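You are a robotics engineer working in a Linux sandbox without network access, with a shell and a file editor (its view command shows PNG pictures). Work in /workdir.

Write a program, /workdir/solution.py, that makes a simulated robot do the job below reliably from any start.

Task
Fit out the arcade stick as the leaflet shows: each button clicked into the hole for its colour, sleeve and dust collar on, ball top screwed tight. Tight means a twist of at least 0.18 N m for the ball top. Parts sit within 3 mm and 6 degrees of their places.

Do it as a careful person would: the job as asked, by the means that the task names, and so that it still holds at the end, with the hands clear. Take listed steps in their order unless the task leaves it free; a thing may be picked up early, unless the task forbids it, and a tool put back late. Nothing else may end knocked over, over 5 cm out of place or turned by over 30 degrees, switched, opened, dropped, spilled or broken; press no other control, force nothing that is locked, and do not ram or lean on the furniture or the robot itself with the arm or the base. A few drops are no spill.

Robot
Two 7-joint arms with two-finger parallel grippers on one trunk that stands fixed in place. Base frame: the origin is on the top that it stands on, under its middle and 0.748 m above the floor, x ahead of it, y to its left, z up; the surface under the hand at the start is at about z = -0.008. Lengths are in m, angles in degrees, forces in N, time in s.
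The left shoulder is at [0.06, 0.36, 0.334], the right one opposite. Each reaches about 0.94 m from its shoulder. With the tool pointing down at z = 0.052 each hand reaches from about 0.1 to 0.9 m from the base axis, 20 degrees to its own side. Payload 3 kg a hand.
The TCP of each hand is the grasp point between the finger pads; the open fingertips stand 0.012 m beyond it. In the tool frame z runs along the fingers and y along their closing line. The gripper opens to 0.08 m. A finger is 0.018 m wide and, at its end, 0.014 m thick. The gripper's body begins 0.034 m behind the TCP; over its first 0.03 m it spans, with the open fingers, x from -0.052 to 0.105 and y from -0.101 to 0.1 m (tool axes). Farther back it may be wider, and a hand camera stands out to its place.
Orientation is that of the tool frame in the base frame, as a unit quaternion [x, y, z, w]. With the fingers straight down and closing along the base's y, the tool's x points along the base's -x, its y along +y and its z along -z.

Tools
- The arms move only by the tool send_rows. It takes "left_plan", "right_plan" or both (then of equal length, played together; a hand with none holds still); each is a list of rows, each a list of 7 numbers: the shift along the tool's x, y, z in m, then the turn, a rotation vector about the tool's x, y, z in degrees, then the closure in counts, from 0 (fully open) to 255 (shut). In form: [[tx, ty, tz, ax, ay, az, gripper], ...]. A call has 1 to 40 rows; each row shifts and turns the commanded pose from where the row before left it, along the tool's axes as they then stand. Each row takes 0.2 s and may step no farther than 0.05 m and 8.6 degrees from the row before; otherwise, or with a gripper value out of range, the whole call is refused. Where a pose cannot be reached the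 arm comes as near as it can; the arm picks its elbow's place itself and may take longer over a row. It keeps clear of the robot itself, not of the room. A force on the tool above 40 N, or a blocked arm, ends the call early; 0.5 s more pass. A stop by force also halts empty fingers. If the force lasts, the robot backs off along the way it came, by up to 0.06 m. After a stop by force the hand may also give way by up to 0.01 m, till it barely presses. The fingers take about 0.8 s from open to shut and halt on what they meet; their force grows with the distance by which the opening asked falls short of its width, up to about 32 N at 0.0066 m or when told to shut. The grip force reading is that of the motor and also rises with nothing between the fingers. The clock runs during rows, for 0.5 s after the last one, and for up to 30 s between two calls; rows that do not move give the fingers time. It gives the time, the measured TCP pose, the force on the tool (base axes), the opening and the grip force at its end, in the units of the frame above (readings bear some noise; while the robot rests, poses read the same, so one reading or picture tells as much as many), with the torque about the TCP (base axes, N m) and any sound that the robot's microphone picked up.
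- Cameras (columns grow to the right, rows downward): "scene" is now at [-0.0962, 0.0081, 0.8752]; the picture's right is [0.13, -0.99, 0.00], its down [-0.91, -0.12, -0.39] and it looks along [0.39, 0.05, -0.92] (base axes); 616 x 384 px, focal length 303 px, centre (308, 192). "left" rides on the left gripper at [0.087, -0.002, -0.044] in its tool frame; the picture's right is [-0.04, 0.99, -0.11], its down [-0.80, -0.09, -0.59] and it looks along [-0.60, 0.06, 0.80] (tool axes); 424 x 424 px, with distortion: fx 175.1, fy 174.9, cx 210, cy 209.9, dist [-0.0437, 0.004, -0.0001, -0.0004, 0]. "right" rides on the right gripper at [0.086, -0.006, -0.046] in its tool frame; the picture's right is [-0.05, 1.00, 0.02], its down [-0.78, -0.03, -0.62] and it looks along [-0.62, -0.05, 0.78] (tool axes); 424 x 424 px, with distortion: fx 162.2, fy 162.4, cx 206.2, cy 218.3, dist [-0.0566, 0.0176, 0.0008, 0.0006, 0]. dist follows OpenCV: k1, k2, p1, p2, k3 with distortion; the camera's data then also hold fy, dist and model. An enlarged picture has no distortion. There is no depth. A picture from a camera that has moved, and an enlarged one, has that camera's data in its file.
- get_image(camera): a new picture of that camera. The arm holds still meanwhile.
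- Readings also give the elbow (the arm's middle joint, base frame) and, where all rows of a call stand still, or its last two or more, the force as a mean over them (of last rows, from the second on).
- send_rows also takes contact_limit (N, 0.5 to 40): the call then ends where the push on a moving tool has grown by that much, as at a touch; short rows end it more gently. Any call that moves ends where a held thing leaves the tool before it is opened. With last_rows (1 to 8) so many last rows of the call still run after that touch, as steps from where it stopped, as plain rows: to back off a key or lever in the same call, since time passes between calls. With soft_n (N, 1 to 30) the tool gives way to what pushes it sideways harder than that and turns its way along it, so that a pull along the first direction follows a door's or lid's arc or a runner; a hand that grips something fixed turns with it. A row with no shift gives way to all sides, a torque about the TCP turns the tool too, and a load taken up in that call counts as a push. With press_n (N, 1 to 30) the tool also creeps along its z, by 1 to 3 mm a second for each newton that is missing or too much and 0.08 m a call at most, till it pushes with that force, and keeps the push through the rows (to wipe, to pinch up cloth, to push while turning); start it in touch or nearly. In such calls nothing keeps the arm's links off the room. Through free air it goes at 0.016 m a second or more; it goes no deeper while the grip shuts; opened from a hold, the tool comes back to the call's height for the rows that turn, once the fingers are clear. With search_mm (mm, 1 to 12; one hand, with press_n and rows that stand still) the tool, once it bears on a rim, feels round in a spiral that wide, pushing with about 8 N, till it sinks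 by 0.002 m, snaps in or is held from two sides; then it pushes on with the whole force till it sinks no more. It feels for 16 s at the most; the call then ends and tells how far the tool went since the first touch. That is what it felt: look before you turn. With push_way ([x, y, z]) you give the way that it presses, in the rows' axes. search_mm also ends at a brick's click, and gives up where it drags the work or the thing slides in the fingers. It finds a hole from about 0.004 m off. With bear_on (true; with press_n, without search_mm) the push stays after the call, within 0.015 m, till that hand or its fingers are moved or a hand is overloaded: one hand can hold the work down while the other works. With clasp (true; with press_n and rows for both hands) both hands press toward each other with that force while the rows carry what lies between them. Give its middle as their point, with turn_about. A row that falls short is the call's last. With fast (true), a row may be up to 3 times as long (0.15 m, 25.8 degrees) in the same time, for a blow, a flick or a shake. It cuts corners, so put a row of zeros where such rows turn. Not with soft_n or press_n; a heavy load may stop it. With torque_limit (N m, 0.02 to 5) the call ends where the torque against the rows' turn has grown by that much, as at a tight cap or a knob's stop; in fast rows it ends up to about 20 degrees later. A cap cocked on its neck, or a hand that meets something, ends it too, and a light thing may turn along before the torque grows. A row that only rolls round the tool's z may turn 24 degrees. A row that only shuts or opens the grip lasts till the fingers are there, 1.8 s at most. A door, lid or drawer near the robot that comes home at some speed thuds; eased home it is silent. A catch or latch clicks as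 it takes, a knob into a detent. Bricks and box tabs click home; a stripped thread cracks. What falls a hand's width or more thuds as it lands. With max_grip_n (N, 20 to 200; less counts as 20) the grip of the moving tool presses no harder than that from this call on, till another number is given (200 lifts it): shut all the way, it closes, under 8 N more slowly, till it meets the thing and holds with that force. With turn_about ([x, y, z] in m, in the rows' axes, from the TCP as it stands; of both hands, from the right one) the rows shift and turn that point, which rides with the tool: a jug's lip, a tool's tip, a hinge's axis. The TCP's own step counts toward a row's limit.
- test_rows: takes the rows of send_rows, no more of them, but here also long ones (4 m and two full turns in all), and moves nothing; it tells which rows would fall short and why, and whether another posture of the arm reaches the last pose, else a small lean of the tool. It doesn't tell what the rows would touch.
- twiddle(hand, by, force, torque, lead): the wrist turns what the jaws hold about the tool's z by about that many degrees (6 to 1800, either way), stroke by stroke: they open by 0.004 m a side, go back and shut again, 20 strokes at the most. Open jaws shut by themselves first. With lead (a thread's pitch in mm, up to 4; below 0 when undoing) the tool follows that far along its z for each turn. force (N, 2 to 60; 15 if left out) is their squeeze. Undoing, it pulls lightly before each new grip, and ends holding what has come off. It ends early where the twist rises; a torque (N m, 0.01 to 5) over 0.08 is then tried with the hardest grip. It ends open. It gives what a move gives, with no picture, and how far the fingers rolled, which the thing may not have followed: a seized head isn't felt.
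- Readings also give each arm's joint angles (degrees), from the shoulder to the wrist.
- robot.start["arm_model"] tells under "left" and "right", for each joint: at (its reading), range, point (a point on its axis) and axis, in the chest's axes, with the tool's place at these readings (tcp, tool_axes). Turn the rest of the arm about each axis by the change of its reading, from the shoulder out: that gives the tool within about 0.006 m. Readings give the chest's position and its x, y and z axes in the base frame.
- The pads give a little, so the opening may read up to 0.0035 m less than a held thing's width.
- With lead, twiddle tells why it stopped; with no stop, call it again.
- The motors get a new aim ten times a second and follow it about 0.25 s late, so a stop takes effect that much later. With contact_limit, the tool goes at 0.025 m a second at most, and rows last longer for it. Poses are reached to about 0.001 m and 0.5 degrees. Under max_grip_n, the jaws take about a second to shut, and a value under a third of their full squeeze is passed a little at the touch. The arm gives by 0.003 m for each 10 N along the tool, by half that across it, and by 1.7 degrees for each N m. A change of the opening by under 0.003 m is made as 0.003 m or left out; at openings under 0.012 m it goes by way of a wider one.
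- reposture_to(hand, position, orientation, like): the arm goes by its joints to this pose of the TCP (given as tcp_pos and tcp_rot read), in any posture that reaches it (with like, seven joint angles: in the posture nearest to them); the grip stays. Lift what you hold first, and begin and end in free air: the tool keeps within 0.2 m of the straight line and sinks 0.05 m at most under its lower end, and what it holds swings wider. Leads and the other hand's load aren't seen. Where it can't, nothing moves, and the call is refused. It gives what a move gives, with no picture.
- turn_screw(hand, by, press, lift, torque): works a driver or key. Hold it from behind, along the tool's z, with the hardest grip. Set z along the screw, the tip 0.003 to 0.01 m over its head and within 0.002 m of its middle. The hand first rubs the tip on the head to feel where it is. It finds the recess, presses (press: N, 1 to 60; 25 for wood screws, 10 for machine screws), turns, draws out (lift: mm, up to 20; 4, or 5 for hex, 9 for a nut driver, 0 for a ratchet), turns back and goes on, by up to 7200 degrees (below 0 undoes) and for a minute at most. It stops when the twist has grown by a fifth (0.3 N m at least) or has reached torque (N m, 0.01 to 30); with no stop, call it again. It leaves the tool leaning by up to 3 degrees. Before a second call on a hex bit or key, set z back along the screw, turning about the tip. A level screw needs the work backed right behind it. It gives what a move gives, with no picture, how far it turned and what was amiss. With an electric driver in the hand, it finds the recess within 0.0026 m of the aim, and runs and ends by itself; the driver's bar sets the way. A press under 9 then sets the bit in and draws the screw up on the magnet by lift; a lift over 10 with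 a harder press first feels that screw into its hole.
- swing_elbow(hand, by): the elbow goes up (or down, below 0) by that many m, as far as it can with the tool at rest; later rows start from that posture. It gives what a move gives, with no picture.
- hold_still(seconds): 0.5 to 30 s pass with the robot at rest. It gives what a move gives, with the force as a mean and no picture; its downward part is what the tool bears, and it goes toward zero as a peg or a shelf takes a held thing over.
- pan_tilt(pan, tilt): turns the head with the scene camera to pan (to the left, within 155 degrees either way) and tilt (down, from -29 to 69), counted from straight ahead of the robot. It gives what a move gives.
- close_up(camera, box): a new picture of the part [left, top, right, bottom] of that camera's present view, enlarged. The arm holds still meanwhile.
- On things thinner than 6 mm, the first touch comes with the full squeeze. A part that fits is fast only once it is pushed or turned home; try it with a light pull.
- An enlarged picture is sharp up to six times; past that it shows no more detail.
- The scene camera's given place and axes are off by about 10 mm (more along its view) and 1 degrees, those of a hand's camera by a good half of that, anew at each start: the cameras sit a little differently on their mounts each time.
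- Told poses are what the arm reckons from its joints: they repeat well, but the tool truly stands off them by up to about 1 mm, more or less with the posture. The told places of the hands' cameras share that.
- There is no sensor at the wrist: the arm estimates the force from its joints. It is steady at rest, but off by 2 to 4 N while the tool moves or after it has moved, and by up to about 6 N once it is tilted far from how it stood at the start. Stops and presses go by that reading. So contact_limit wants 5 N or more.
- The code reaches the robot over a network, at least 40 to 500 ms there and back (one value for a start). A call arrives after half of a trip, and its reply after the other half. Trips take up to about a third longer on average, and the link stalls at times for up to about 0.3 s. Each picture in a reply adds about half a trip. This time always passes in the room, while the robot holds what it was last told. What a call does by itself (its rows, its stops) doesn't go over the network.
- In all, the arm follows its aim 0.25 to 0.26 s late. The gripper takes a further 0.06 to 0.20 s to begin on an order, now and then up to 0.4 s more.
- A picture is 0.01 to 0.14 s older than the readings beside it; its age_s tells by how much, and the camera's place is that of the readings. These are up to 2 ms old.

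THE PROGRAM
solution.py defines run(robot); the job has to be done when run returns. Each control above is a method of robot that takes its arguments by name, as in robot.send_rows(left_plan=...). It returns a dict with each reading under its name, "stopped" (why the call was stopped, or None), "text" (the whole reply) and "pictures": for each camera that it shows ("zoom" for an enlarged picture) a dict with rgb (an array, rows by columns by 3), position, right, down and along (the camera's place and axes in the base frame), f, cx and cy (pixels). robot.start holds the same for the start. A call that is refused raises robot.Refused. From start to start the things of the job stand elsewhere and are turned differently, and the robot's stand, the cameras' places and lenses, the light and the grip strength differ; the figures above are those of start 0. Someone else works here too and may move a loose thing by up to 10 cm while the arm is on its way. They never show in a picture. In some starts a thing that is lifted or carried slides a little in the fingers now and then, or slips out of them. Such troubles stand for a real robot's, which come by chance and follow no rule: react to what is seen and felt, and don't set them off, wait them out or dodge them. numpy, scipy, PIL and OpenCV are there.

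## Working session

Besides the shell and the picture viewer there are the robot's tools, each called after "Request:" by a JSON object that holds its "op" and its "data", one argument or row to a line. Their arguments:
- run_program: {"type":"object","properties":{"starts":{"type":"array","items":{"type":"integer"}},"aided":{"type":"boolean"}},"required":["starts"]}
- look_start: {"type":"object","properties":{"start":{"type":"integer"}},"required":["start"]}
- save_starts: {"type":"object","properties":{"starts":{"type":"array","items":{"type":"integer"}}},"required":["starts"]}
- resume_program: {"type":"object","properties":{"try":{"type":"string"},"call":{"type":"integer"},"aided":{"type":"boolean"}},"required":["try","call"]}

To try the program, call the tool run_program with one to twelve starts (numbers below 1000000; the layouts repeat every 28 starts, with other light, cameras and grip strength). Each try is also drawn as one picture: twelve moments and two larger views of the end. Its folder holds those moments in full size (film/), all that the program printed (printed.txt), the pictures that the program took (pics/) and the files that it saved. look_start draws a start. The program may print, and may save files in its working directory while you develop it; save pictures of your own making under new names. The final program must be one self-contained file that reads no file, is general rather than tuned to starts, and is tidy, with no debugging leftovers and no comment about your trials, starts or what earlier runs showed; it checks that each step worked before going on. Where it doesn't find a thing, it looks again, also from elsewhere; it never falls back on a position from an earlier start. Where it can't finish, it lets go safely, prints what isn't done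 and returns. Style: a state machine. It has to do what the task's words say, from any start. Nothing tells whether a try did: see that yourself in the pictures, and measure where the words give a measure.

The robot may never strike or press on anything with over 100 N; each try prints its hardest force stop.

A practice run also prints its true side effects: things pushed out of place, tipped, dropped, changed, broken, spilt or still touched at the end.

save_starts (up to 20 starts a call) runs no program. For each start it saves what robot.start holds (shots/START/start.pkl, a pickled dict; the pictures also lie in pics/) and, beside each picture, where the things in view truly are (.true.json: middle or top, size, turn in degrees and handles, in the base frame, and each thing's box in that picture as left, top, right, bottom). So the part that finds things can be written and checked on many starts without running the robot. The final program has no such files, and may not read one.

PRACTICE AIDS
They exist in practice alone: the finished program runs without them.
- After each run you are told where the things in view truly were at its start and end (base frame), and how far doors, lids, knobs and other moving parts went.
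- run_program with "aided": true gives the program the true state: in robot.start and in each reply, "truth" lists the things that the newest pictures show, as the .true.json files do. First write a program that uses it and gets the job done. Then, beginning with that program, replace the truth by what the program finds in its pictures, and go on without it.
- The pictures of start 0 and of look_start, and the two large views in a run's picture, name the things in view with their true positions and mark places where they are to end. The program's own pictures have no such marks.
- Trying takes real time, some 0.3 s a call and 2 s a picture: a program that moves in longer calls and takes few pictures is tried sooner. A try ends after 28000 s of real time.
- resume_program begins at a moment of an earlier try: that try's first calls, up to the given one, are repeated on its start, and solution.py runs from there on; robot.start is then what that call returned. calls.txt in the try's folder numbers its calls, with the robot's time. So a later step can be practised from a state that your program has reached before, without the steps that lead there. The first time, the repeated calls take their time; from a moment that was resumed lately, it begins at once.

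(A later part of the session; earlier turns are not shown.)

```bash
cd /workdir/dev; cat src/75_grips.py src/65_arm.py
```

```text
# ---------------------------------------------------------------- ways to take and to place

CARRY_HEIGHT = 0.055
STROKE = 160
UPRIGHT = 3
PLATE_SPOTS = [(-0.048, -0.022, 0), (-0.048, 0.022, 0)]
PITCH_TIERS = [(0,), (-10, 10), (-20, 20), (-15, 15, -25, 30), (40, -30)]
CRAMPED_TIERS = np.array_split(sorted(range(-39, 64, 3), key=abs), 4)
CRAMPED_SLANTS = (0.12, 0.06, 0)
RIGHTING_PITCHES = (62, 58, 54, 50, 45, 35, 20, 0, -15, -25, -30, -35)


def lowest_tip(rotation):
    """The lowest edge of the fingertips, from the TCP."""
    lean = rotation[2, 0]
    return rotation @ (-np.sign(lean) * FINGER_HALF_WIDTH * (abs(lean) > 0.05), 0, FINGERTIP)


def upright_pitch(held):
    """The pitch of the hand at which a held part stands upright."""
    return np.degrees(np.arctan2(held.axis[0], -held.axis[2]))


def grip_point(part, rotation, room, grip=0):
    """Where the TCP goes to take a part; one that is to be turned over is taken with the very tips."""
    rise, back = part.scale * part.shape.grips[grip] - part.height / 2, 0.003 * grip * np.array([1, 1, 0])
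    if part.shape is BALL and part.tilt > UPRIGHT:
        rise, back = -0.001, 0.004 + 0.002 * grip
    elif part.tilt > 30:
        rise, back = min(rise, 0.0065) if part.tilt < 135 else 0.003 - part.height / 2, 0.004 + 0.002 * grip
    point = part.position + part.axis * rise - back * rotation[:, 2]
    floor = room.support(part.position) + (0.0045 if part.shape is COLLAR else 0.0025)
    return np.array([*point[:2], max(point[2], floor - lowest_tip(rotation)[2])])


def release_point(held, seat, rotation, room):
    """Where the TCP is when a held part is as far into its seat as the fingers can take it."""
    point = seat.position - rotation @ held.position
    if held.shape is BALL:
        return point + UP * held.scale * THREAD_LENGTH
    floor = room.case.position[2] + (0.0058 if held.shape is BUTTON else 0.003)
    return np.array([*point[:2], max(point[2] + 0.001, floor - lowest_tip(rotation)[2])])


def entry_height(seat, room):
    """The height at which a part's foot first meets its seat."""
    return room.case.position[2] + (0 if seat.shape is BUTTON else seat.scale * SHAFT_HEIGHT)


def approach_opening(part):
    width = part.scale * part.shape.width if part.tilt < 135 else 2 * part.radius
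    return width + 0.014


def release_opening(part):
    return part.scale * part.shape.width + 0.007


def stances(planner, pitches, aim, hover, yaws=range(0, 360, 15), watched=None, slants=(0,)):
    """Stances at aim(rotation), the best first; the camera should see the watched point from above them.

    slants are the ways up that may be tried: how far the hand draws back along its fingers as it rises.
    """
    found, room = [], planner.room
    for pitch, yaw in itertools.product(pitches, yaws):
        rotation = tool_down(yaw, pitch)
        low = aim(rotation)
        highs = [np.array([*(low - slant * rotation[:, 2])[:2], max(hover, low[2] + 0.025)]) for slant in slants]
        stance = planner.stance(pitch, rotation, low, highs, (pitch / 20) ** 2)
        if stance and watched is not None:
            seen = room.in_sight(stance.high + rotation @ planner.arm.eye, watched + circle(0.012, 6), [room.case_solid()])
            stance = stance._replace(cost=stance.cost + 6 * (1 - seen.mean()) + 20 * (not seen.any()))
        found += [stance] if stance else []
    return sorted(found, key=stance_cost)


def taking_stances(arm, room, part, pitch, cramped):
    """Stances at a loose part; in a cramped place the jaws open less and may take it higher up."""
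    planner = Planner(arm, room, approach_opening(part) - 0.007 * cramped, without=part)
    heading = np.degrees(np.arctan2(part.axis[1], part.axis[0]))
    yaws = (heading, heading + 180) if UPRIGHT < part.tilt < 170 else range(0, 360, 5 if cramped else 15)
    watched = np.array([*part.position[:2], room.support(part.position) + 0.007])
    return [stance._replace(cost=stance.cost + grip ** 2)
            for grip in range(len(part.shape.grips) if cramped else 1)
            for stance in stances(planner, [pitch], lambda rotation: grip_point(part, rotation, room, grip),
                                  room.case.position[2] + CARRY_HEIGHT, yaws, watched, CRAMPED_SLANTS if cramped else (0,))]


def freeing_stances(arms, room, part):
    """Stances to draw a fallen part away from what it lies against, however it comes to sit in the jaws."""
    support, found = room.support(part.position), []
    watched = np.array([*part.position[:2], support + 0.007])
    points = np.concatenate([points for points, _ in part.pieces()])
    for share, pitches in itertools.product((0, 0.7, 1.3), CRAMPED_TIERS):
        for arm, side in itertools.product(arms, {share, -share}):
            def aim(rotation):
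                way = unit(rotation[:, 0] * (1, 1, 0))
                point = part.position + side * way * np.ptp(points @ way) / 2
                return np.array([*point[:2], max(point[2] + 0.006, support + 0.0025 - lowest_tip(rotation)[2])])

            planner = Planner(arm, room, np.hypot(2 * part.radius, part.height) + 0.006, without=part)
            found += stances(planner, pitches, aim, room.case.position[2] + CARRY_HEIGHT, range(0, 360, 10), watched, CRAMPED_SLANTS)
        if found:
            break
    return found


def seating_stances(arm, room, held, seat):
    planner = Planner(arm, room, release_opening(held))
    pitch = upright_pitch(held)
    hover = entry_height(seat, room) + 0.028 - (tool_down(0, pitch) @ held.foot)[2]
    return stances(planner, [pitch], lambda rotation: release_point(held, seat, rotation, room), hover, range(0, 360, 10))


def turning_stances(arm, room, ball):
    """Stances round the ball top on its thread; those cost more that allow only short strokes."""
    planner, found = Planner(arm, room, release_opening(ball) + 0.002), []
    for pitches in PITCH_TIERS:
        for stance in stances(planner, pitches, lambda _: ball.position + 0.001 * UP, ball.position[2] + 0.05, range(0, 360, 30))[:8]:
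            joints, _ = arm.chain.follow(stance.joints, stance.low, stance.rotation)
            stroke = sum(abs(planner.free_turn(joints, ball.position, way * STROKE / 2)) for way in (-1, 1))
            found.append(stance._replace(cost=stance.cost + 2 * STROKE / (stroke + 1)))
        if any(stance.cost < 8 for stance in found):
            break
    return found


def as_held(part, stance):
    return part.moved(-stance.low @ stance.rotation, stance.rotation.T)


def plan_fetch(arms, room, part, seat, cramped=False):
    """Stances to take a part from, the best first, and whether it can go from them straight to its seat."""
    direct, indirect = [], []
    for pitches in CRAMPED_TIERS if cramped else PITCH_TIERS if part.tilt < 30 else [RIGHTING_PITCHES]:
        for arm, pitch in itertools.product(arms, pitches):
            takes = taking_stances(arm, room, part, pitch, cramped)
            if part.tilt > UPRIGHT:
                indirect += [take._replace(cost=0.1 * take.cost + righting_left(as_held(part, take))) for take in takes]
            elif takes:
                seats = seating_stances(arm, room, as_held(part, takes[0]), seat)
                direct += [take._replace(cost=take.cost + seats[0].cost) for take in takes if seats]
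                indirect += takes
        if any(stance.cost < 8 for stance in direct) or cramped and indirect:
            break
    if not indirect and not cramped:
        return plan_fetch(arms, room, part, seat, True)
    return sorted(direct or indirect, key=stance_cost), bool(direct)


def parts_in_the_way(arms, room, part, seat):
    """The loose parts that keep the hand from a part."""
    bare = copy.copy(room)
    bare.parts = [part]
    for take in plan_fetch(arms, bare, part, seat)[0][:1]:
        spheres = hand_spheres(take.opening)
        centres = take.low + spheres[:, :3] @ take.rotation.T
        return [other for other in room.parts
                if other is not part and np.min(distances(centres, [bulk(other)]) - spheres[:, 3:]) < 0.006]
    return []


def righting_left(held):
    """By how many degrees the hand's easy pitches fall short of standing a held part up."""
    return max(0.0, abs(wrap(upright_pitch(held) - 12)) - 25)


def free_spots(room):
    """Places on the top with room all round them; first the roomy ones that both arms reach well."""
    x, y = np.meshgrid(np.arange(0.14, 0.6, 0.04), np.arange(-0.3, 0.6, 0.04))
    spots = np.stack([x.ravel(), y.ravel(), np.full(x.size, room.table)], 1)
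    to_furniture = distances(spots, room.furniture(guarded=True)).min(1)
    gaps = np.minimum(distances(spots, room.work()[1:]).min(1), to_furniture)
    order = np.argsort(norm(spots - (0.38, 0.04, 0)) - 5 * np.minimum(gaps, 0.1) - 2 * np.minimum(to_furniture, 0.15))
    return spots[order][gaps[order] > 0.04]
# ---------------------------------------------------------------- the robot

FULL_OPENING = 0.08
FINGERTIP = 0.012
FINGER_HALF_WIDTH = 0.009


class Setback(Exception):
    """A step didn't go as planned."""


class Refusal(Setback):
    """The robot wouldn't do a call, and nothing has moved."""


def fill(low, high, radius):
    """Spheres (x, y, z, radius) that fill a box."""
    lines = [np.linspace(a + radius, b - radius, int((b - a - 2 * radius) / (1.6 * radius) + 1.99))
             for a, b in zip(low, high)]
    return np.array([(*centre, radius) for centre in itertools.product(*lines)])


PALM = np.concatenate([fill((-0.021, -0.103, -0.0535), (0.021, 0.103, -0.0335), 0.01),
                       fill((-0.023, -0.104, -0.108), (0.023, 0.104, -0.038), 0.023),
                       fill((-0.033, -0.095, -0.155), (0.033, 0.095, -0.089), 0.033),
                       fill((-0.033, -0.05, -0.12), (0.033, 0.05, -0.054), 0.033),
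                       fill((-0.054, -0.022, -0.054), (-0.044, 0.022, -0.044), 0.005),
                       fill((-0.055, -0.023, -0.085), (-0.027, 0.023, -0.044), 0.014)])
HAND_CAMERA = np.array([(0.092, 0, -0.066, 0.023), (0.062, 0, -0.081, 0.011), (0.043, 0, -0.088, 0.011)])
FINGER = np.concatenate([fill((-0.009, 0, -0.008), (0.009, 0.014, FINGERTIP), 0.004),
                         fill((-0.011, 0.003, -0.04), (0.011, 0.028, -0.008), 0.011)])


def hand_spheres(opening):
    """Spheres that cover the gripper and its camera, in the tool frame."""
    finger = FINGER + (0, opening / 2, 0, 0)
    return np.concatenate([PALM, HAND_CAMERA, finger, finger * (1, -1, 1, 1)])


class Rig:
    """The robot with its latest readings and its scene camera."""

    def __init__(self, robot):
        self.robot, self.readings = robot, robot.start
        self.arms = [Arm(self, "left"), Arm(self, "right")]
        self.scene_fix = np.zeros(6)
        self.heard_snap = False

    def act(self, tool, **arguments):
        try:
            self.readings = getattr(self.robot, tool)(**arguments)
        except self.robot.Refused as refusal:
            raise Refusal(f"{tool} was refused: {refusal}") from None
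        self.heard_snap |= any(line.startswith("heard") and "snap" in line for line in self.readings["text"].splitlines())
        return self.readings

    def close_up(self, camera, low, high):
        return self.robot.close_up(camera=camera, box=[float(v) for v in (*low, *high)])["pictures"]["zoom"]

    def overview(self, camera, fix, tiles=3):
        """A sharp view of the work area."""
        whole = View(self.robot.get_image(camera=camera)["pictures"][camera])
        (near, right), (far, left) = WORK_AREA
        corners = whole.project(np.array([(near, 0, 0), (0.1, left, 0), (0.1, right, 0), (far + 0.1, 0, 0)]))
        low, high = np.maximum(corners.min(0), 1), np.minimum(corners.max(0), whole.size - 1)
        size = whole.size * min(0.98, np.max((high - low) / whole.size))
        low = np.clip((low + high - size) / 2, 2, whole.size - size - 2)
        cells = [low + size * cell / tiles for cell in itertools.product(range(tiles), repeat=2)]
        return View(stitch([self.close_up(camera, cell - 1, cell + size / tiles + 1) for cell in cells]), fix)


class Arm:
    """One arm with its gripper and camera.

    aim is the pose that it was last told; held is the part in its fingers, in the tool frame.
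    """

    def __init__(self, rig, name):
        self.rig, self.name = rig, name
        self.chain = Chain(rig.readings, name)
        self.lens = rig.readings["pictures"][name]
        self.mount = {key: self.lens[key] @ self.rotation for key in ("right", "down", "along")}
        self.eye = (self.lens["position"] - self.position) @ self.rotation
        self.fix = np.zeros(6)
        self.aim = self.position, self.rotation
        self.asked_opening = FULL_OPENING
        self.held = None
        self.refused = np.empty((0, 7))
        self.out_of_reach = []
        self.visited = []

    def reading(self, what):
        return np.array(self.rig.readings[f"{self.name}_{what}"])

    @property
    def position(self):
        return self.reading("tcp_pos")

    @property
    def rotation(self):
        return Rotation.from_quat(self.reading("tcp_rot")).as_matrix()

    @property
    def joints(self):
        return self.reading("joint angles")

    @property
    def opening(self):
        return float(self.reading("opening"))

    def carried(self):
        return self.held.moved(self.position, self.rotation)

    def hold(self, part):
        self.held = part.moved(-self.position @ self.rotation, self.rotation.T)

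    def camera_at(self, position, rotation):
        told = {key: rotation @ axis for key, axis in self.mount.items()}
        return View(dict(self.lens, position=position + rotation @ self.eye, **told), self.fix)

    def look(self, point, radius):
        """A close-up from the hand camera of what lies within a radius of a point."""
        whole = self.camera_at(self.position, self.rotation)
        pixels = whole.project(point + radius * np.concatenate([circle(1), [UP / 2, -UP / 2]]))
        low, high = np.clip([pixels.min(0), pixels.max(0)], 0, whole.size)
        size = whole.size * np.clip(np.max((high - low) / whole.size), 1 / 6, 0.95)
        low = np.clip((low + high - size) / 2, 1, whole.size - size - 1)
        return View(self.rig.close_up(self.name, low, low + size), self.fix)

    def fingers(self):
        """Corners of the blocks of the gripper that the hand camera can't see through."""
        gap, blocks = self.opening / 2, [((-0.03, 0.03), (-0.102, 0.102), (-0.04, -0.034))]
        for side in (-1, 1):
            blocks += [((-0.009, 0.009), (side * gap, side * (gap + 0.014)), (-0.007, FINGERTIP)),
                       ((-0.01, 0.01), (side * (gap + 0.009), side * (gap + 0.026)), (-0.034, -0.007))]
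        return [self.position + np.array(list(itertools.product(*block))) @ self.rotation.T for block in blocks]

    def solids(self, joints):
        """The arm in a posture, as an obstacle."""
        position, rotation, centres = self.chain.forward(joints)
        links = [post(centre, 0, 0, pad=radius + SELF_DISTANCE) for centre, radius in zip(centres, self.chain.ball_radius)]
        links.append(post(self.chain.shoulder - 0.15 * UP, 0.058, 0.18, pad=SELF_DISTANCE))
        return links + [box((-0.055, -0.105, -0.1), (0.11, 0.105, 0.015), position, rotation, pad=SELF_DISTANCE)]

    def line(self, position, rotation, step):
        """Poses on a straight way from the present aim."""
        start, axes = self.aim
        turn = np.zeros(3) if rotation is None else Rotation.from_matrix(axes.T @ rotation).as_rotvec()
        count = int(np.clip(np.ceil(max(norm(position - start) / step, np.degrees(norm(turn)) / 6)), 1, 40))
        return [(start + share * (position - start), axes @ Rotation.from_rotvec(share * turn).as_matrix())
                for share in np.linspace(0, 1, count + 1)[1:]]

    def arc(self, pivot, degrees, step, sink=0.0):
        """Poses of a clockwise turn about the upright line through a pivot."""
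        start, axes = self.aim
        shares = np.linspace(0, 1, 2 + int(abs(degrees) / step))[1:]
        return [(pivot + turn @ (start - pivot) - share * sink * UP, turn @ axes)
                for share, turn in zip(shares, spin(UP, -np.radians(degrees) * shares))]

    def plan(self, poses):
        """The rows that lead from the present aim through poses; the robot takes shifts to 0.1 mm."""
        (start, axes), rows = self.aim, []
        for position, rotation in poses:
            shift = np.round((position - start) @ axes, 4)
            turn = Rotation.from_matrix(axes.T @ rotation).as_rotvec(degrees=True)
            rows.append([*shift.tolist(), *turn.tolist(), float(255 * (1 - self.asked_opening / FULL_OPENING))])
            start, axes = start + axes @ shift, rotation
        return {f"{self.name}_plan": rows}

    def play(self, poses, **options):
        """Goes through poses; returns why that was stopped, if it was."""
        stopped = self.rig.act("send_rows", **self.plan(poses), **options)["stopped"]
        self.aim = (self.position, self.rotation) if stopped else poses[-1]
        return stopped

    def can_slide(self, position, rotation):
        """Whether the robot would go to a pose in a straight line."""
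        return "fall short" not in self.rig.robot.test_rows(**self.plan(self.line(position, rotation, 0.02)))["text"]

    def can_reach(self, position, rotation):
        """Whether the robot has any posture for a pose."""
        if not self.fell_short(position, rotation):
            if "no clear posture" not in self.rig.robot.test_rows(**self.plan([(position, rotation)]))["text"]:
                return True
            self.out_of_reach.append((position, rotation))
        return False

    def fell_short(self, position, rotation):
        """Whether a pose much like this one has proved out of reach."""
        return any(norm(position - place) < 0.0025 and angle_between(rotation, axes) < 6 for place, axes in self.out_of_reach)

    def move(self, position, rotation=None, step=0.02, **options):
        """Goes straight to a pose."""
        for _ in range(3):
            stopped = self.play(self.line(position, rotation, step), **options)
            if stopped:
                raise Setback(stopped)
            if norm(position - self.position) < 0.002:
                return
            self.aim = self.position, self.rotation
        raise Setback("the arm fell short of its aim")

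    def rise(self, level):
        """Goes straight up to a level, also out of a touch."""
        for _ in range(3):
            goal = np.array([*self.aim[0][:2], max(level, self.position[2])])
            if not self.play(self.line(goal, None, 0.01)):
                return
        raise Setback("the hand can't be raised")

    def feel(self, position, step=0.0012):
        """Creeps towards a point; returns whether a touch stopped it."""
        start, axes = self.aim
        stopped = self.play(self.line(position, None, step), contact_limit=6)
        if stopped and "as was asked" not in stopped:
            raise Setback(stopped)
        if stopped:
            way = unit(position - start)
            self.aim = start + way * dot(self.position - start, way), axes
        return bool(stopped)

    def set_opening(self, opening):
        self.asked_opening = min(opening, FULL_OPENING)
        self.play([self.aim] * 2)

    def reposture(self, joints):
        position, rotation, _ = self.chain.forward(joints)
        self.visited = self.visited[-11:] + [self.joints]
        stopped = self.rig.act("reposture_to", hand=self.name, position=position.tolist(), like=joints.tolist(),
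                               orientation=Rotation.from_matrix(rotation).as_quat().tolist())["stopped"]
        arrived = not stopped and norm(position - self.position) < 0.002
        self.aim = (position, rotation) if arrived else (self.position, self.rotation)
        if stopped:
            raise Setback(stopped)

    def parking(self):
        """The posture in which the arm is high up and out of the scene camera's way, its elbow off the wall."""
        postures = self.chain.postures(np.array([0.45, 0.28 * self.chain.side, 0.55]), FINGERS_DOWN, 1.0)
        elbows = self.chain.forward(postures)[2][:, self.chain.ball_link == 3][:, 1]
        return postures[np.argmin(norm(elbows - (0, 0.32 * self.chain.side, 0.7)) + np.abs(postures[:, 2]) / 5000)]
```

```bash
cd /workdir/dev; cat src/00_head.py src/10_maths.py src/30_view.py src/40_shapes.py src/50_fit.py src/60_room.py
```

```text
"""Fits out the arcade stick: eight buttons, then sleeve, dust collar and ball top.

The job is a state machine (class Job, at the end). Before it come the tools that it uses:
the arms' kinematics, the fitting of outlines in pictures, a model of the room and a planner.
"""
import copy
import functools
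import itertools
from collections import Counter, namedtuple

import cv2
import numpy as np
from scipy.optimize import least_squares
from scipy.sparse.csgraph import dijkstra
from scipy.spatial.transform import Rotation
# ---------------------------------------------------------------- small maths

UP = np.array([0.0, 0.0, 1.0])
FINGERS_DOWN = np.diag([-1.0, 1.0, -1.0])


def dot(a, b):
    return np.sum(a * b, axis=-1)


def norm(a):
    return np.linalg.norm(a, axis=-1)


def unit(a):
    a = np.asarray(a, float)
    return a / np.maximum(norm(a), 1e-12)[..., None]


def wrap(degrees):
    return (degrees + 180.0) % 360.0 - 180.0


def apply(R, v):
    return (R @ np.asarray(v)[..., None])[..., 0]


def spin(axis, radians):
    """Rotation matrices about one unit axis."""
    K = np.cross(np.eye(3), axis)
    angle = np.asarray(radians)[..., None, None]
    return np.eye(3) + np.sin(angle) * K + (1 - np.cos(angle)) * (K @ K)


def axes_along(z):
    return Rotation.align_vectors([unit(z)], [UP])[0].as_matrix()


def angle_between(a, b):
    """Degrees between two orientations."""
    return np.degrees(Rotation.from_matrix(a.T @ b).magnitude())


def tool_down(yaw, pitch=0.0):
    """Fingers down, the hand camera facing yaw; pitch leans the hand about its closing line."""
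    return spin(UP, np.radians(yaw)) @ spin([0, 1, 0], np.radians(pitch)) @ FINGERS_DOWN
# ---------------------------------------------------------------- pictures


class View:
    """An undistorted picture with its camera; fix is a correction of the camera's mount."""

    def __init__(self, picture, fix=(0.0,) * 6):
        self.picture = picture
        self.f = picture["f"]
        self.centre = np.array([picture["cx"], picture["cy"]]) - 0.5
        self.size = np.array(picture["rgb"].shape[1::-1])
        told = np.stack([picture["right"], picture["down"], picture["along"]], 1)
        self.origin = picture["position"] + told @ fix[:3]
        self.axes = told @ Rotation.from_rotvec(fix[3:]).as_matrix()

    def smooth(self):
        return cv2.GaussianBlur(self.picture["rgb"].astype(np.float32), (0, 0), 0.7)

    def project(self, points):
        local = (points - self.origin) @ self.axes
        return self.centre + self.f * local[..., :2] / np.maximum(local[..., 2:], 1e-3)

    def ray(self, pixels):
        flat = (np.asarray(pixels, float) - self.centre) / self.f
        return unit(np.concatenate([flat, np.ones_like(flat[..., :1])], -1) @ self.axes.T)

    def on_level(self, pixels, z):
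        ray = self.ray(pixels)
        return self.origin + ray * (z - self.origin[2]) / np.minimum(ray[..., 2:], -1e-3)

    def pixel_size(self, points):
        return np.maximum((points - self.origin) @ self.axes[:, 2], 1e-3) / self.f

    def holds(self, pixels, border=1):
        return np.all((pixels >= border) & (pixels < self.size - 1 - border), axis=-1)


def stitch(tiles):
    """One picture from enlargements that were taken from one place."""
    f = tiles[0]["f"]
    corners = [(-np.array([t["cx"], t["cy"]]) * f / t["f"], f / t["f"]) for t in tiles]
    low = np.min([corner for corner, _ in corners], 0)
    high = np.max([c + s * np.array(t["rgb"].shape[1::-1]) for (c, s), t in zip(corners, tiles)], 0)
    width, height = (high - low).astype(int)
    rgb = np.full((height, width, 3), 128, np.uint8)
    for (corner, scale), tile in zip(corners, tiles):
        shift = corner - low + (scale - 1) / 2
        place = np.array([[scale, 0, shift[0]], [0, scale, shift[1]]])
        inside = cv2.warpAffine(np.ones(tile["rgb"].shape[:2], np.uint8), place, (width, height)) > 0
        rgb[inside] = cv2.warpAffine(tile["rgb"], place, (width, height), borderMode=cv2.BORDER_REPLICATE)[inside]
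    return dict(tiles[0], rgb=rgb, cx=-low[0], cy=-low[1])


def sample(image, pixels):
    """Bilinear values of an image at an array (rows, columns, 2) of pixels."""
    at = pixels.astype(np.float32)
    return cv2.remap(image, at[..., 0], at[..., 1], cv2.INTER_LINEAR, borderMode=cv2.BORDER_REPLICATE)
# ---------------------------------------------------------------- the kit
# Sizes are nominal; the kit's scale is measured on the case.

HUES = {"red": 357.0, "yellow": 42.0, "green": 130.0, "blue": 219.0, "purple": 271.0}
COLOURS = ("red", "yellow", "green", "blue")

CASE_HALF = np.array([0.145, 0.088])
CASE_HEIGHT = 0.05
CASE_CORNER = 0.014
HOLE_RADIUS = 0.015
FAR_ROW = np.array([(-0.0018, 0.0188, 0), (0.037, 0.0316, 0), (0.077, 0.0316, 0), (0.1148, 0.0206, 0)])
HOLES = np.concatenate([FAR_ROW, FAR_ROW + (-0.005, -0.042, 0)])
STRIPE = np.array([(x, y, 0) for x in (-0.1175, 0.028) for y in (-0.0663, -0.0609)])
SHAFT = np.array([-0.088, 0.0, 0.0])
SHAFT_RADIUS = 0.0045
SHAFT_SHOULDER = 0.026
SHAFT_HEIGHT = 0.034
THREAD_LENGTH = SHAFT_HEIGHT - SHAFT_SHOULDER
THREAD_LEAD = 0.001
BUTTON_BODY = 0.018
UNCLICKED = 0.0013
BALL_CENTRE = 0.0153


def circle(radius, count=48):
    angle = (np.arange(count) + 0.5) * 2 * np.pi / count
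    return radius * np.stack([np.cos(angle), np.sin(angle), 0 * angle], 1)


class Shape:
    """A body of revolution, made of convex pieces that are given as rings (radius, height).

    rims are the sharp rings on its end faces, rests the tilts other than upright that it can lie at;
    width is the jaws' gap when it is held, and grips are the TCP's heights, the firmest first.
    """

    def __init__(self, pieces, rims, rests, width, grips):
        self.rims, self.rests, self.width, self.grips = rims, rests, width, grips
        self.rings = np.concatenate(pieces)
        self.radius, self.height = self.rings.max(0)
        self.pieces = [np.concatenate([circle(r) + h * UP for r, h in piece]) for piece in pieces]


BUTTON = Shape([[(0.0131, 0), (0.0147, 0.0024), (0.0147, BUTTON_BODY)],
                [(0.0166, BUTTON_BODY), (0.0166, 0.0202), (0.0153, 0.0212)],
                [(0.012, 0.0212), (0.012, 0.0258), (0.006, 0.0273)]],
               rims=[(0.012, 0.0258), (0.0131, 0)], rests=[83.5, 180], width=0.0332, grips=(0.0253, 0.0283, 0.0338))
SLEEVE = Shape([[(0.0068, 0), (0.0068, 0.0256)]],
               rims=[(0.0049, 0), (0.0049, 0.0256)], rests=[90], width=0.0136, grips=(0.0235, 0.027, 0.031))
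COLLAR = Shape([[(0.019, 0), (0.019, 0.002)], [(0.0108, 0.002), (0.0108, 0.011)]],
               rims=[(0.0072, 0), (0.0072, 0.011), (0.0108, 0.011)], rests=[180], width=0.0216, grips=(0.016, 0.018, 0.019))
BALL = Shape([[(0.0175 * np.sin(a), BALL_CENTRE - 0.0175 * np.cos(a)) for a in np.linspace(0.507, 3.1, 24)]],
             rims=[(0.0033, 0)], rests=[], width=0.035, grips=(0.019, 0.023))
KINDS = {**{f"{colour} button": (BUTTON, colour) for colour in COLOURS},
         "sleeve": (SLEEVE, "dark"), "collar": (COLLAR, "dark"), "ball top": (BALL, "purple")}


class Part:
    """A loose part; its frame has z along the axis and the origin in the middle."""

    least_share = 0.55

    def __init__(self, kind, scale, position, axes=np.eye(3)):
        self.kind, self.scale, self.position, self.axes = kind, scale, np.array(position), axes
        self.shape, self.look = KINDS[kind]
        self.radius, self.height = scale * self.shape.radius, scale * self.shape.height
        self.score = 0.0

    @property
    def axis(self):
        return self.axes[:, 2]

    @property
    def tilt(self):
        return np.degrees(np.arccos(np.clip(self.axis[2], -1, 1)))

    @property
    def foot(self):
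        return self.position - self.axis * self.height / 2

    def depth(self):
        """How far its lowest point is under its middle."""
        radius, height = self.scale * self.shape.rings.T
        return np.max(radius * norm(self.axis[:2]) - (height - self.height / 2) * self.axis[2])

    def pieces(self):
        return [(self.foot + self.scale * piece @ self.axes.T, self.look) for piece in self.shape.pieces]

    def marks(self, eye):
        """The rims that face an eye."""
        rims = [(self.foot + self.scale * (circle(r) + h * UP) @ self.axes.T, h) for r, h in self.shape.rims]
        return [(rim, "rim") for rim, h in rims if unit(eye - rim[0]) @ self.axis * (1 if h else -1) > 0.3]

    def moved(self, shift, turn=np.eye(3)):
        """The same part after a turn about the origin and a shift."""
        return Part(self.kind, self.scale, shift + turn @ self.position, turn @ self.axes)


class Case:
    """The case; its frame lies in the plate, x from the shaft to the holes."""

    least_share = 0.2

    def __init__(self, position, axes, scale):
        self.position, self.axes, self.scale = position, axes, scale
        self.fitted = {}
        self.score = 0.0

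    def place(self, nominal):
        return self.position + self.scale * np.asarray(nominal) @ self.axes.T

    def rim(self):
        corners = circle(CASE_CORNER, 24)
        return self.place(corners + np.sign(corners) * [*(CASE_HALF - CASE_CORNER), 0])

    def block(self):
        return np.concatenate([self.rim(), self.rim() - self.scale * CASE_HEIGHT * UP])

    def covers(self, point, border=0.0):
        return np.all(np.abs((point - self.position) @ self.axes)[:2] < self.scale * CASE_HALF + border)

    def pieces(self):
        return [(self.place(piece + HOLES[index] - BUTTON_BODY * UP), colour)
                for index, colour in self.fitted.items() for piece in BUTTON.pieces[1:]]

    def marks(self, eye):
        holes = [circle(HOLE_RADIUS) + hole for index, hole in enumerate(HOLES) if index not in self.fitted]
        return [(self.rim(), "light"), (self.place(STRIPE), "dark")] + [(self.place(hole), "hole") for hole in holes]
# ---------------------------------------------------------------- fitting outlines

QUARTER_TURN = np.array([[0.0, -1.0], [1.0, 0.0]])


def likeness(rgb, look):
    """How much colours resemble a look; it drops by 1 or more across a clear border."""
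    rgb = np.asarray(rgb, np.float32)
    if look not in HUES:
        return np.log(rgb.max(-1) + 4) * (2.5 if look == "light" else -2.5)
    angles = np.radians(HUES[look] - np.array([0, 120, 240], np.float32))
    along, across = rgb @ np.cos(angles), rgb @ np.sin(angles)
    return 4 * np.maximum(along - 0.8 * np.abs(across), 0) / (rgb.max(-1) + 8)


def hull(pixels):
    """Indices of the convex hull and the outward normals of its sides."""
    index = cv2.convexHull(pixels.astype(np.float32), returnPoints=False)[:, 0]
    return index, unit(np.roll(pixels[index], -1, 0) - pixels[index]) @ QUARTER_TURN


def inside(pixels, cloud, border):
    if np.any(pixels.min(0) > cloud.max(0) + border) or np.any(pixels.max(0) < cloud.min(0) - border):
        return np.zeros(len(pixels), bool)
    index, normals = hull(cloud)
    return np.all(pixels @ normals.T - dot(cloud[index], normals) < border, axis=1)


def outline(view, body, hiders):
    """Visible points of a body's outline as (points, normals, look), and their share of the whole."""
    pieces, marks = body.pieces(), body.marks(view.origin)
    clouds = [view.project(points) for points, _ in pieces + marks]
    hiders = [view.project(points) for points in hiders]
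    runs, whole = [], 0
    for number, ((points, look), cloud) in enumerate(zip(pieces + marks, clouds)):
        index, normals = hull(cloud)
        corners = points[index]
        sides = np.roll(corners, -1, 0) - corners
        ends = np.cumsum(norm(sides))
        at = np.linspace(0, ends[-1], int(150 * np.sqrt(ends[-1])), endpoint=False)
        side = np.searchsorted(ends, at, "right")
        spots = corners[side] + sides[side] - unit(sides[side]) * (ends[side] - at)[:, None]
        pixels, keep = view.project(spots), np.ones(len(spots), bool)
        for other in clouds[:len(pieces)]:
            if number < len(pieces) and other is not cloud:
                keep &= ~inside(pixels, other, 0.5)
        whole += keep.sum()
        keep &= view.holds(pixels, 4)
        for other in hiders:
            keep &= ~inside(pixels, other, 3)
        if keep.any():
            runs.append((spots[keep], normals[side][keep], look))
    return runs, sum(len(run[0]) for run in runs) / whole


def edge_peaks(view, points, normals, look, steps):
    """Along each normal, the strength of every edge that suits the look, and its offset in pixels."""
    steps = np.arange(steps[0] - 3, steps[-1] + 3.1, 0.5)
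    lines = view.project(points)[:, None] + normals[:, None] * steps[:, None]
    along = normals[:, None] @ QUARTER_TURN * 0.0009 / np.median(view.pixel_size(points))
    profile = np.mean([sample(view.smooth, lines + s * along) for s in np.linspace(-1, 1, 7)], 0)
    slope = norm(profile[:, 6:-4] - profile[:, 4:-6])
    before, here, after = slope[:, :-2], slope[:, 1:-1], slope[:, 2:]
    strength = here * ((here > before) & (here >= after) & (here > 1.2 + 0.025 * profile[:, 6:-6].max(-1)))
    if look != "rim":
        like = likeness(profile, look)
        strength *= np.clip(like[:, 1:-11] - like[:, 11:-1] + 0.3, 0, 1)
    strength /= strength.max(1, keepdims=True) + 1e-6
    if look == "hole":
        strength = (strength > 0.45) * (np.cumsum(strength[:, ::-1] > 0.45, 1)[:, ::-1] == 1) * 1.0
    bend = np.minimum(before - 2 * here + after, -1e-6)
    return strength, steps[6:-6] + np.clip(0.25 * (before - after) / bend, -0.25, 0.25)


def best_shift(strength, normals, span, blur):
    """The shift in the picture that lays the most of an outline on edges."""
    support = cv2.dilate(np.sqrt(strength), np.ones((1, 2 * int(blur) + 1), np.uint8))
    support = cv2.GaussianBlur(support, (0, 1), blur)
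    grid = np.linspace(-span, span, 2 * int(span / blur) + 1)
    shifts = np.stack(np.meshgrid(grid, grid), -1).reshape(-1, 2)
    shifts = shifts[norm(shifts) <= span]
    votes = np.take_along_axis(support, np.rint(2 * (normals @ shifts.T + span)).astype(int), 1).mean(0)
    return shifts[np.argmax(votes - 0.03 * norm(shifts) / span)]


def fit(view, body, slack, reaches, hiders=(), frame=np.eye(3)):
    """A copy of the body moved onto its outline in the view, scored by the share of it that is matched.

    slack tells how far it may be off: three shifts (m) and three turns (degrees) in the frame's axes.
    """
    start, body = body, copy.copy(body)
    slack = np.array([*slack[:3], *np.radians(slack[3:])])
    moved = np.zeros(6)
    for reach in reaches:
        runs, share = outline(view, body, hiders)
        if share < 0.15:
            body.score = 0.0
            break
        points, normals = (np.concatenate([run[i] for run in runs]) for i in (0, 1))
        size = view.pixel_size(points)
        noise, span = 0.00015 + 0.5 * size, np.ceil(reach / np.median(size)) + 1
        strength, offsets = map(np.concatenate, zip(*[edge_peaks(view, *run, (-span, span)) for run in runs]))
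        expected = normals @ best_shift(strength, normals, span, max(1.0, np.median(noise / size)))
        nearness = np.exp(-2 * ((offsets - expected[:, None]) / min(span, 0.003 / np.median(size))) ** 2)
        pick = np.arange(len(points)), np.argmax(strength * nearness, 1)
        edge, found = view.project(points) + normals * offsets[pick][:, None], strength[pick] > 0
        planes = unit(np.cross(view.ray(edge), view.ray(edge + normals @ QUARTER_TURN)))
        gap = dot(planes, points - view.origin)
        J = np.hstack([planes @ frame, np.cross(points - body.position, planes) @ frame]) * slack
        miss = (offsets[pick] - expected) * size
        for width in np.geomspace(min(reach, 0.002), 0.0003, 5):
            weight = found / (1 + (miss / np.maximum(width, noise)) ** 2) ** 2 / (1.5 * noise) ** 2
            step = -np.linalg.solve(J.T * weight @ J + np.eye(6), J.T * weight @ gap + moved)
            miss = gap + J @ step
        moved += step
        body.position = start.position + frame @ (moved * slack)[:3]
        body.axes = Rotation.from_rotvec(frame @ (moved * slack)[3:]).as_matrix() @ start.axes
        body.score = np.mean(found & (np.abs(miss) < 2 * noise)) * min(1.0, share / body.least_share)
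    return body
# ---------------------------------------------------------------- the room

SELF_DISTANCE = 0.01
BEHIND = -0.05


def box(low, high, origin=np.zeros(3), axes=np.eye(3), corner=0.0, pad=0.0):
    """A solid between two corners in a frame, its upright edges rounded and its faces padded."""
    low, high = np.array(low, float), np.array(high, float)
    return np.concatenate([origin + axes @ (low + high) / 2, axes.ravel(), (high - low) / 2, [corner, pad]])


def post(foot, radius, height, axes=np.eye(3), pad=0.0):
    return box((-radius, -radius, 0), (radius, radius, height), foot, axes, radius, pad)


def bulk(part, pad=0.0):
    return post(part.foot, part.radius, part.height, part.axes, pad)


def distances(points, solids):
    """Signed distances (..., solids) from points to solids."""
    solids = np.array(solids, np.float32)
    axes, half, corner = solids[:, 3:12].reshape(-1, 3, 3), solids[:, 12:15], solids[:, 15]
    flat = np.reshape(points, (-1, 3)).astype(np.float32)
    x, y, z = (np.abs(flat @ axes[..., i].T - dot(solids[:, :3], axes[..., i])) - half[:, i] for i in range(3))

    def beyond(a, b):
        return np.sqrt(np.maximum(a, 0) ** 2 + np.maximum(b, 0) ** 2) + np.minimum(np.maximum(a, b), 0)

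    gaps = beyond(beyond(x + corner, y + corner) - corner, z) - solids[:, 16]
    return gaps.reshape(*np.shape(points)[:-1], len(solids))


def trunk(shoulders, guarded):
    """The robot's mast and the pedestals of its arms; guarded adds the distance that the robot keeps from these."""
    solids = [post(-0.02 * UP, 0.055, 0.07), post(0.05 * UP, 0.042, 0.03),
              box((-0.04, -0.025, 0.08), (0.071, 0.025, 0.1), corner=0.008), post(0.1 * UP, 0.022, 0.9, spin([0, 1, 0], -0.22))]
    for shoulder in shoulders:
        foot = shoulder * (1, 1, 0)
        solids += [box((-0.104, -0.102, -0.02), (0.104, 0.102, -0.002), foot),
                   box((-0.155, -0.092, -0.02), (0.075, 0.092, 0.02), foot, corner=0.045, pad=0.011 * guarded),
                   box((-0.14, -0.072, 0), (0.07, 0.072, 0.1), foot, corner=0.065, pad=0.022 * guarded),
                   post(foot, 0.058, 0.2, pad=0.014 * guarded)]
    return solids


class Room:
    """What is known of the things round the robot; doubt is how far their places may be off."""

    def __init__(self, shoulders):
        self.trunks = {guarded: trunk(shoulders, guarded) for guarded in (False, True)}
        self.case = self.card = self.corner = self.other_mat = None
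        self.parts = []
        self.on_shaft = []
        self.wanted = Counter()
        self.ball_axes = np.eye(3)
        self.doubt = 0.03

    @property
    def table(self):
        return self.case.position[2] - self.case.scale * CASE_HEIGHT

    def support(self, point):
        return self.case.position[2] if self.case.covers(point) else self.table

    def foreign(self, point):
        """Whether a point lies behind the mast or well within the other job's mat."""
        if self.other_mat is None or point[0] < BEHIND:
            return point[0] < BEHIND
        return cv2.pointPolygonTest(self.other_mat.astype(np.float32), point[:2].tolist(), True) > 0.015

    def seat(self, kind, hole=None):
        """A part as it is to end."""
        if hole is None:
            foot = SHAFT + UP * (SHAFT_SHOULDER if KINDS[kind][0] is BALL else 0)
        else:
            foot = HOLES[hole] - BUTTON_BODY * UP
        return Part(kind, self.case.scale, self.case.place(foot + UP * KINDS[kind][0].height / 2))

    def furniture(self, guarded=False):
        """The trunk, the walls, the sill, the leaflet and the other job, which gets the more room the farther in."""
        (foot, axes, width), (corner, square) = self.card, self.corner
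        solids = [box((-2, 0, -1), (1, 1, 2), corner, square, pad=0.012 + self.doubt),
                  box((0, -2, -1), (1, 0, 2), corner, square, pad=self.doubt),
                  box((-0.055, -2, 0.06), (1, 0, 2), corner, square, pad=self.doubt),
                  box((0, -width / 2, -0.02), (0.12, width / 2, CARD_HEIGHT * width), foot, axes, pad=0.006 + self.doubt)]
        if self.other_mat is not None:
            mat = square @ [*(self.other_mat @ square[:2, :2]).max(0), self.table]
            solids += [box((-0.3, -1, -0.1), (0, -inset, height), mat, square)
                       for inset, height in ((0.025, 0.005), (0.09, 0.025), (0.16, 0.1))]
            solids.append(box((-0.04, -1, -0.1), (0.3, -0.14, 0.3), mat, square, pad=self.doubt))
        return self.trunks[guarded] + solids

    def case_solid(self):
        case, half = self.case, self.case.scale * CASE_HALF
        return box((*-half, -0.1), (*half, 0), case.position, case.axes, case.scale * CASE_CORNER, self.doubt)

    def work(self, without=None):
        """The top, the case with what is on it, and the loose parts."""
        case, k, pad = self.case, self.case.scale, self.doubt
        solids = [box((-2, -2, -1), (2, 2, self.table), pad=pad), self.case_solid(),
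                  post(case.place(SHAFT), k * SHAFT_RADIUS, k * SHAFT_HEIGHT, pad=pad)]
        for hole in case.fitted:
            solids += [post(case.place(HOLES[hole]), k * radius, k * (height - BUTTON_BODY))
                       for radius, height in BUTTON.rings[[4, 7]]]
        parts = self.parts + [self.seat(kind) for kind in self.on_shaft]
        return solids + [bulk(part, 0.002 + pad) for part in parts if part is not without]

    def in_sight(self, eye, points, more=()):
        """Whether neither the furniture nor more solids stand between an eye and the points."""
        shares = np.linspace(0, 1, 48)[:-1] ** 2 * 0.85
        along = points[..., None, :] + (eye - points)[..., None, :] * shares[:, None]
        return distances(along, [*self.furniture(), *more]).min((-1, -2)) > 0
```

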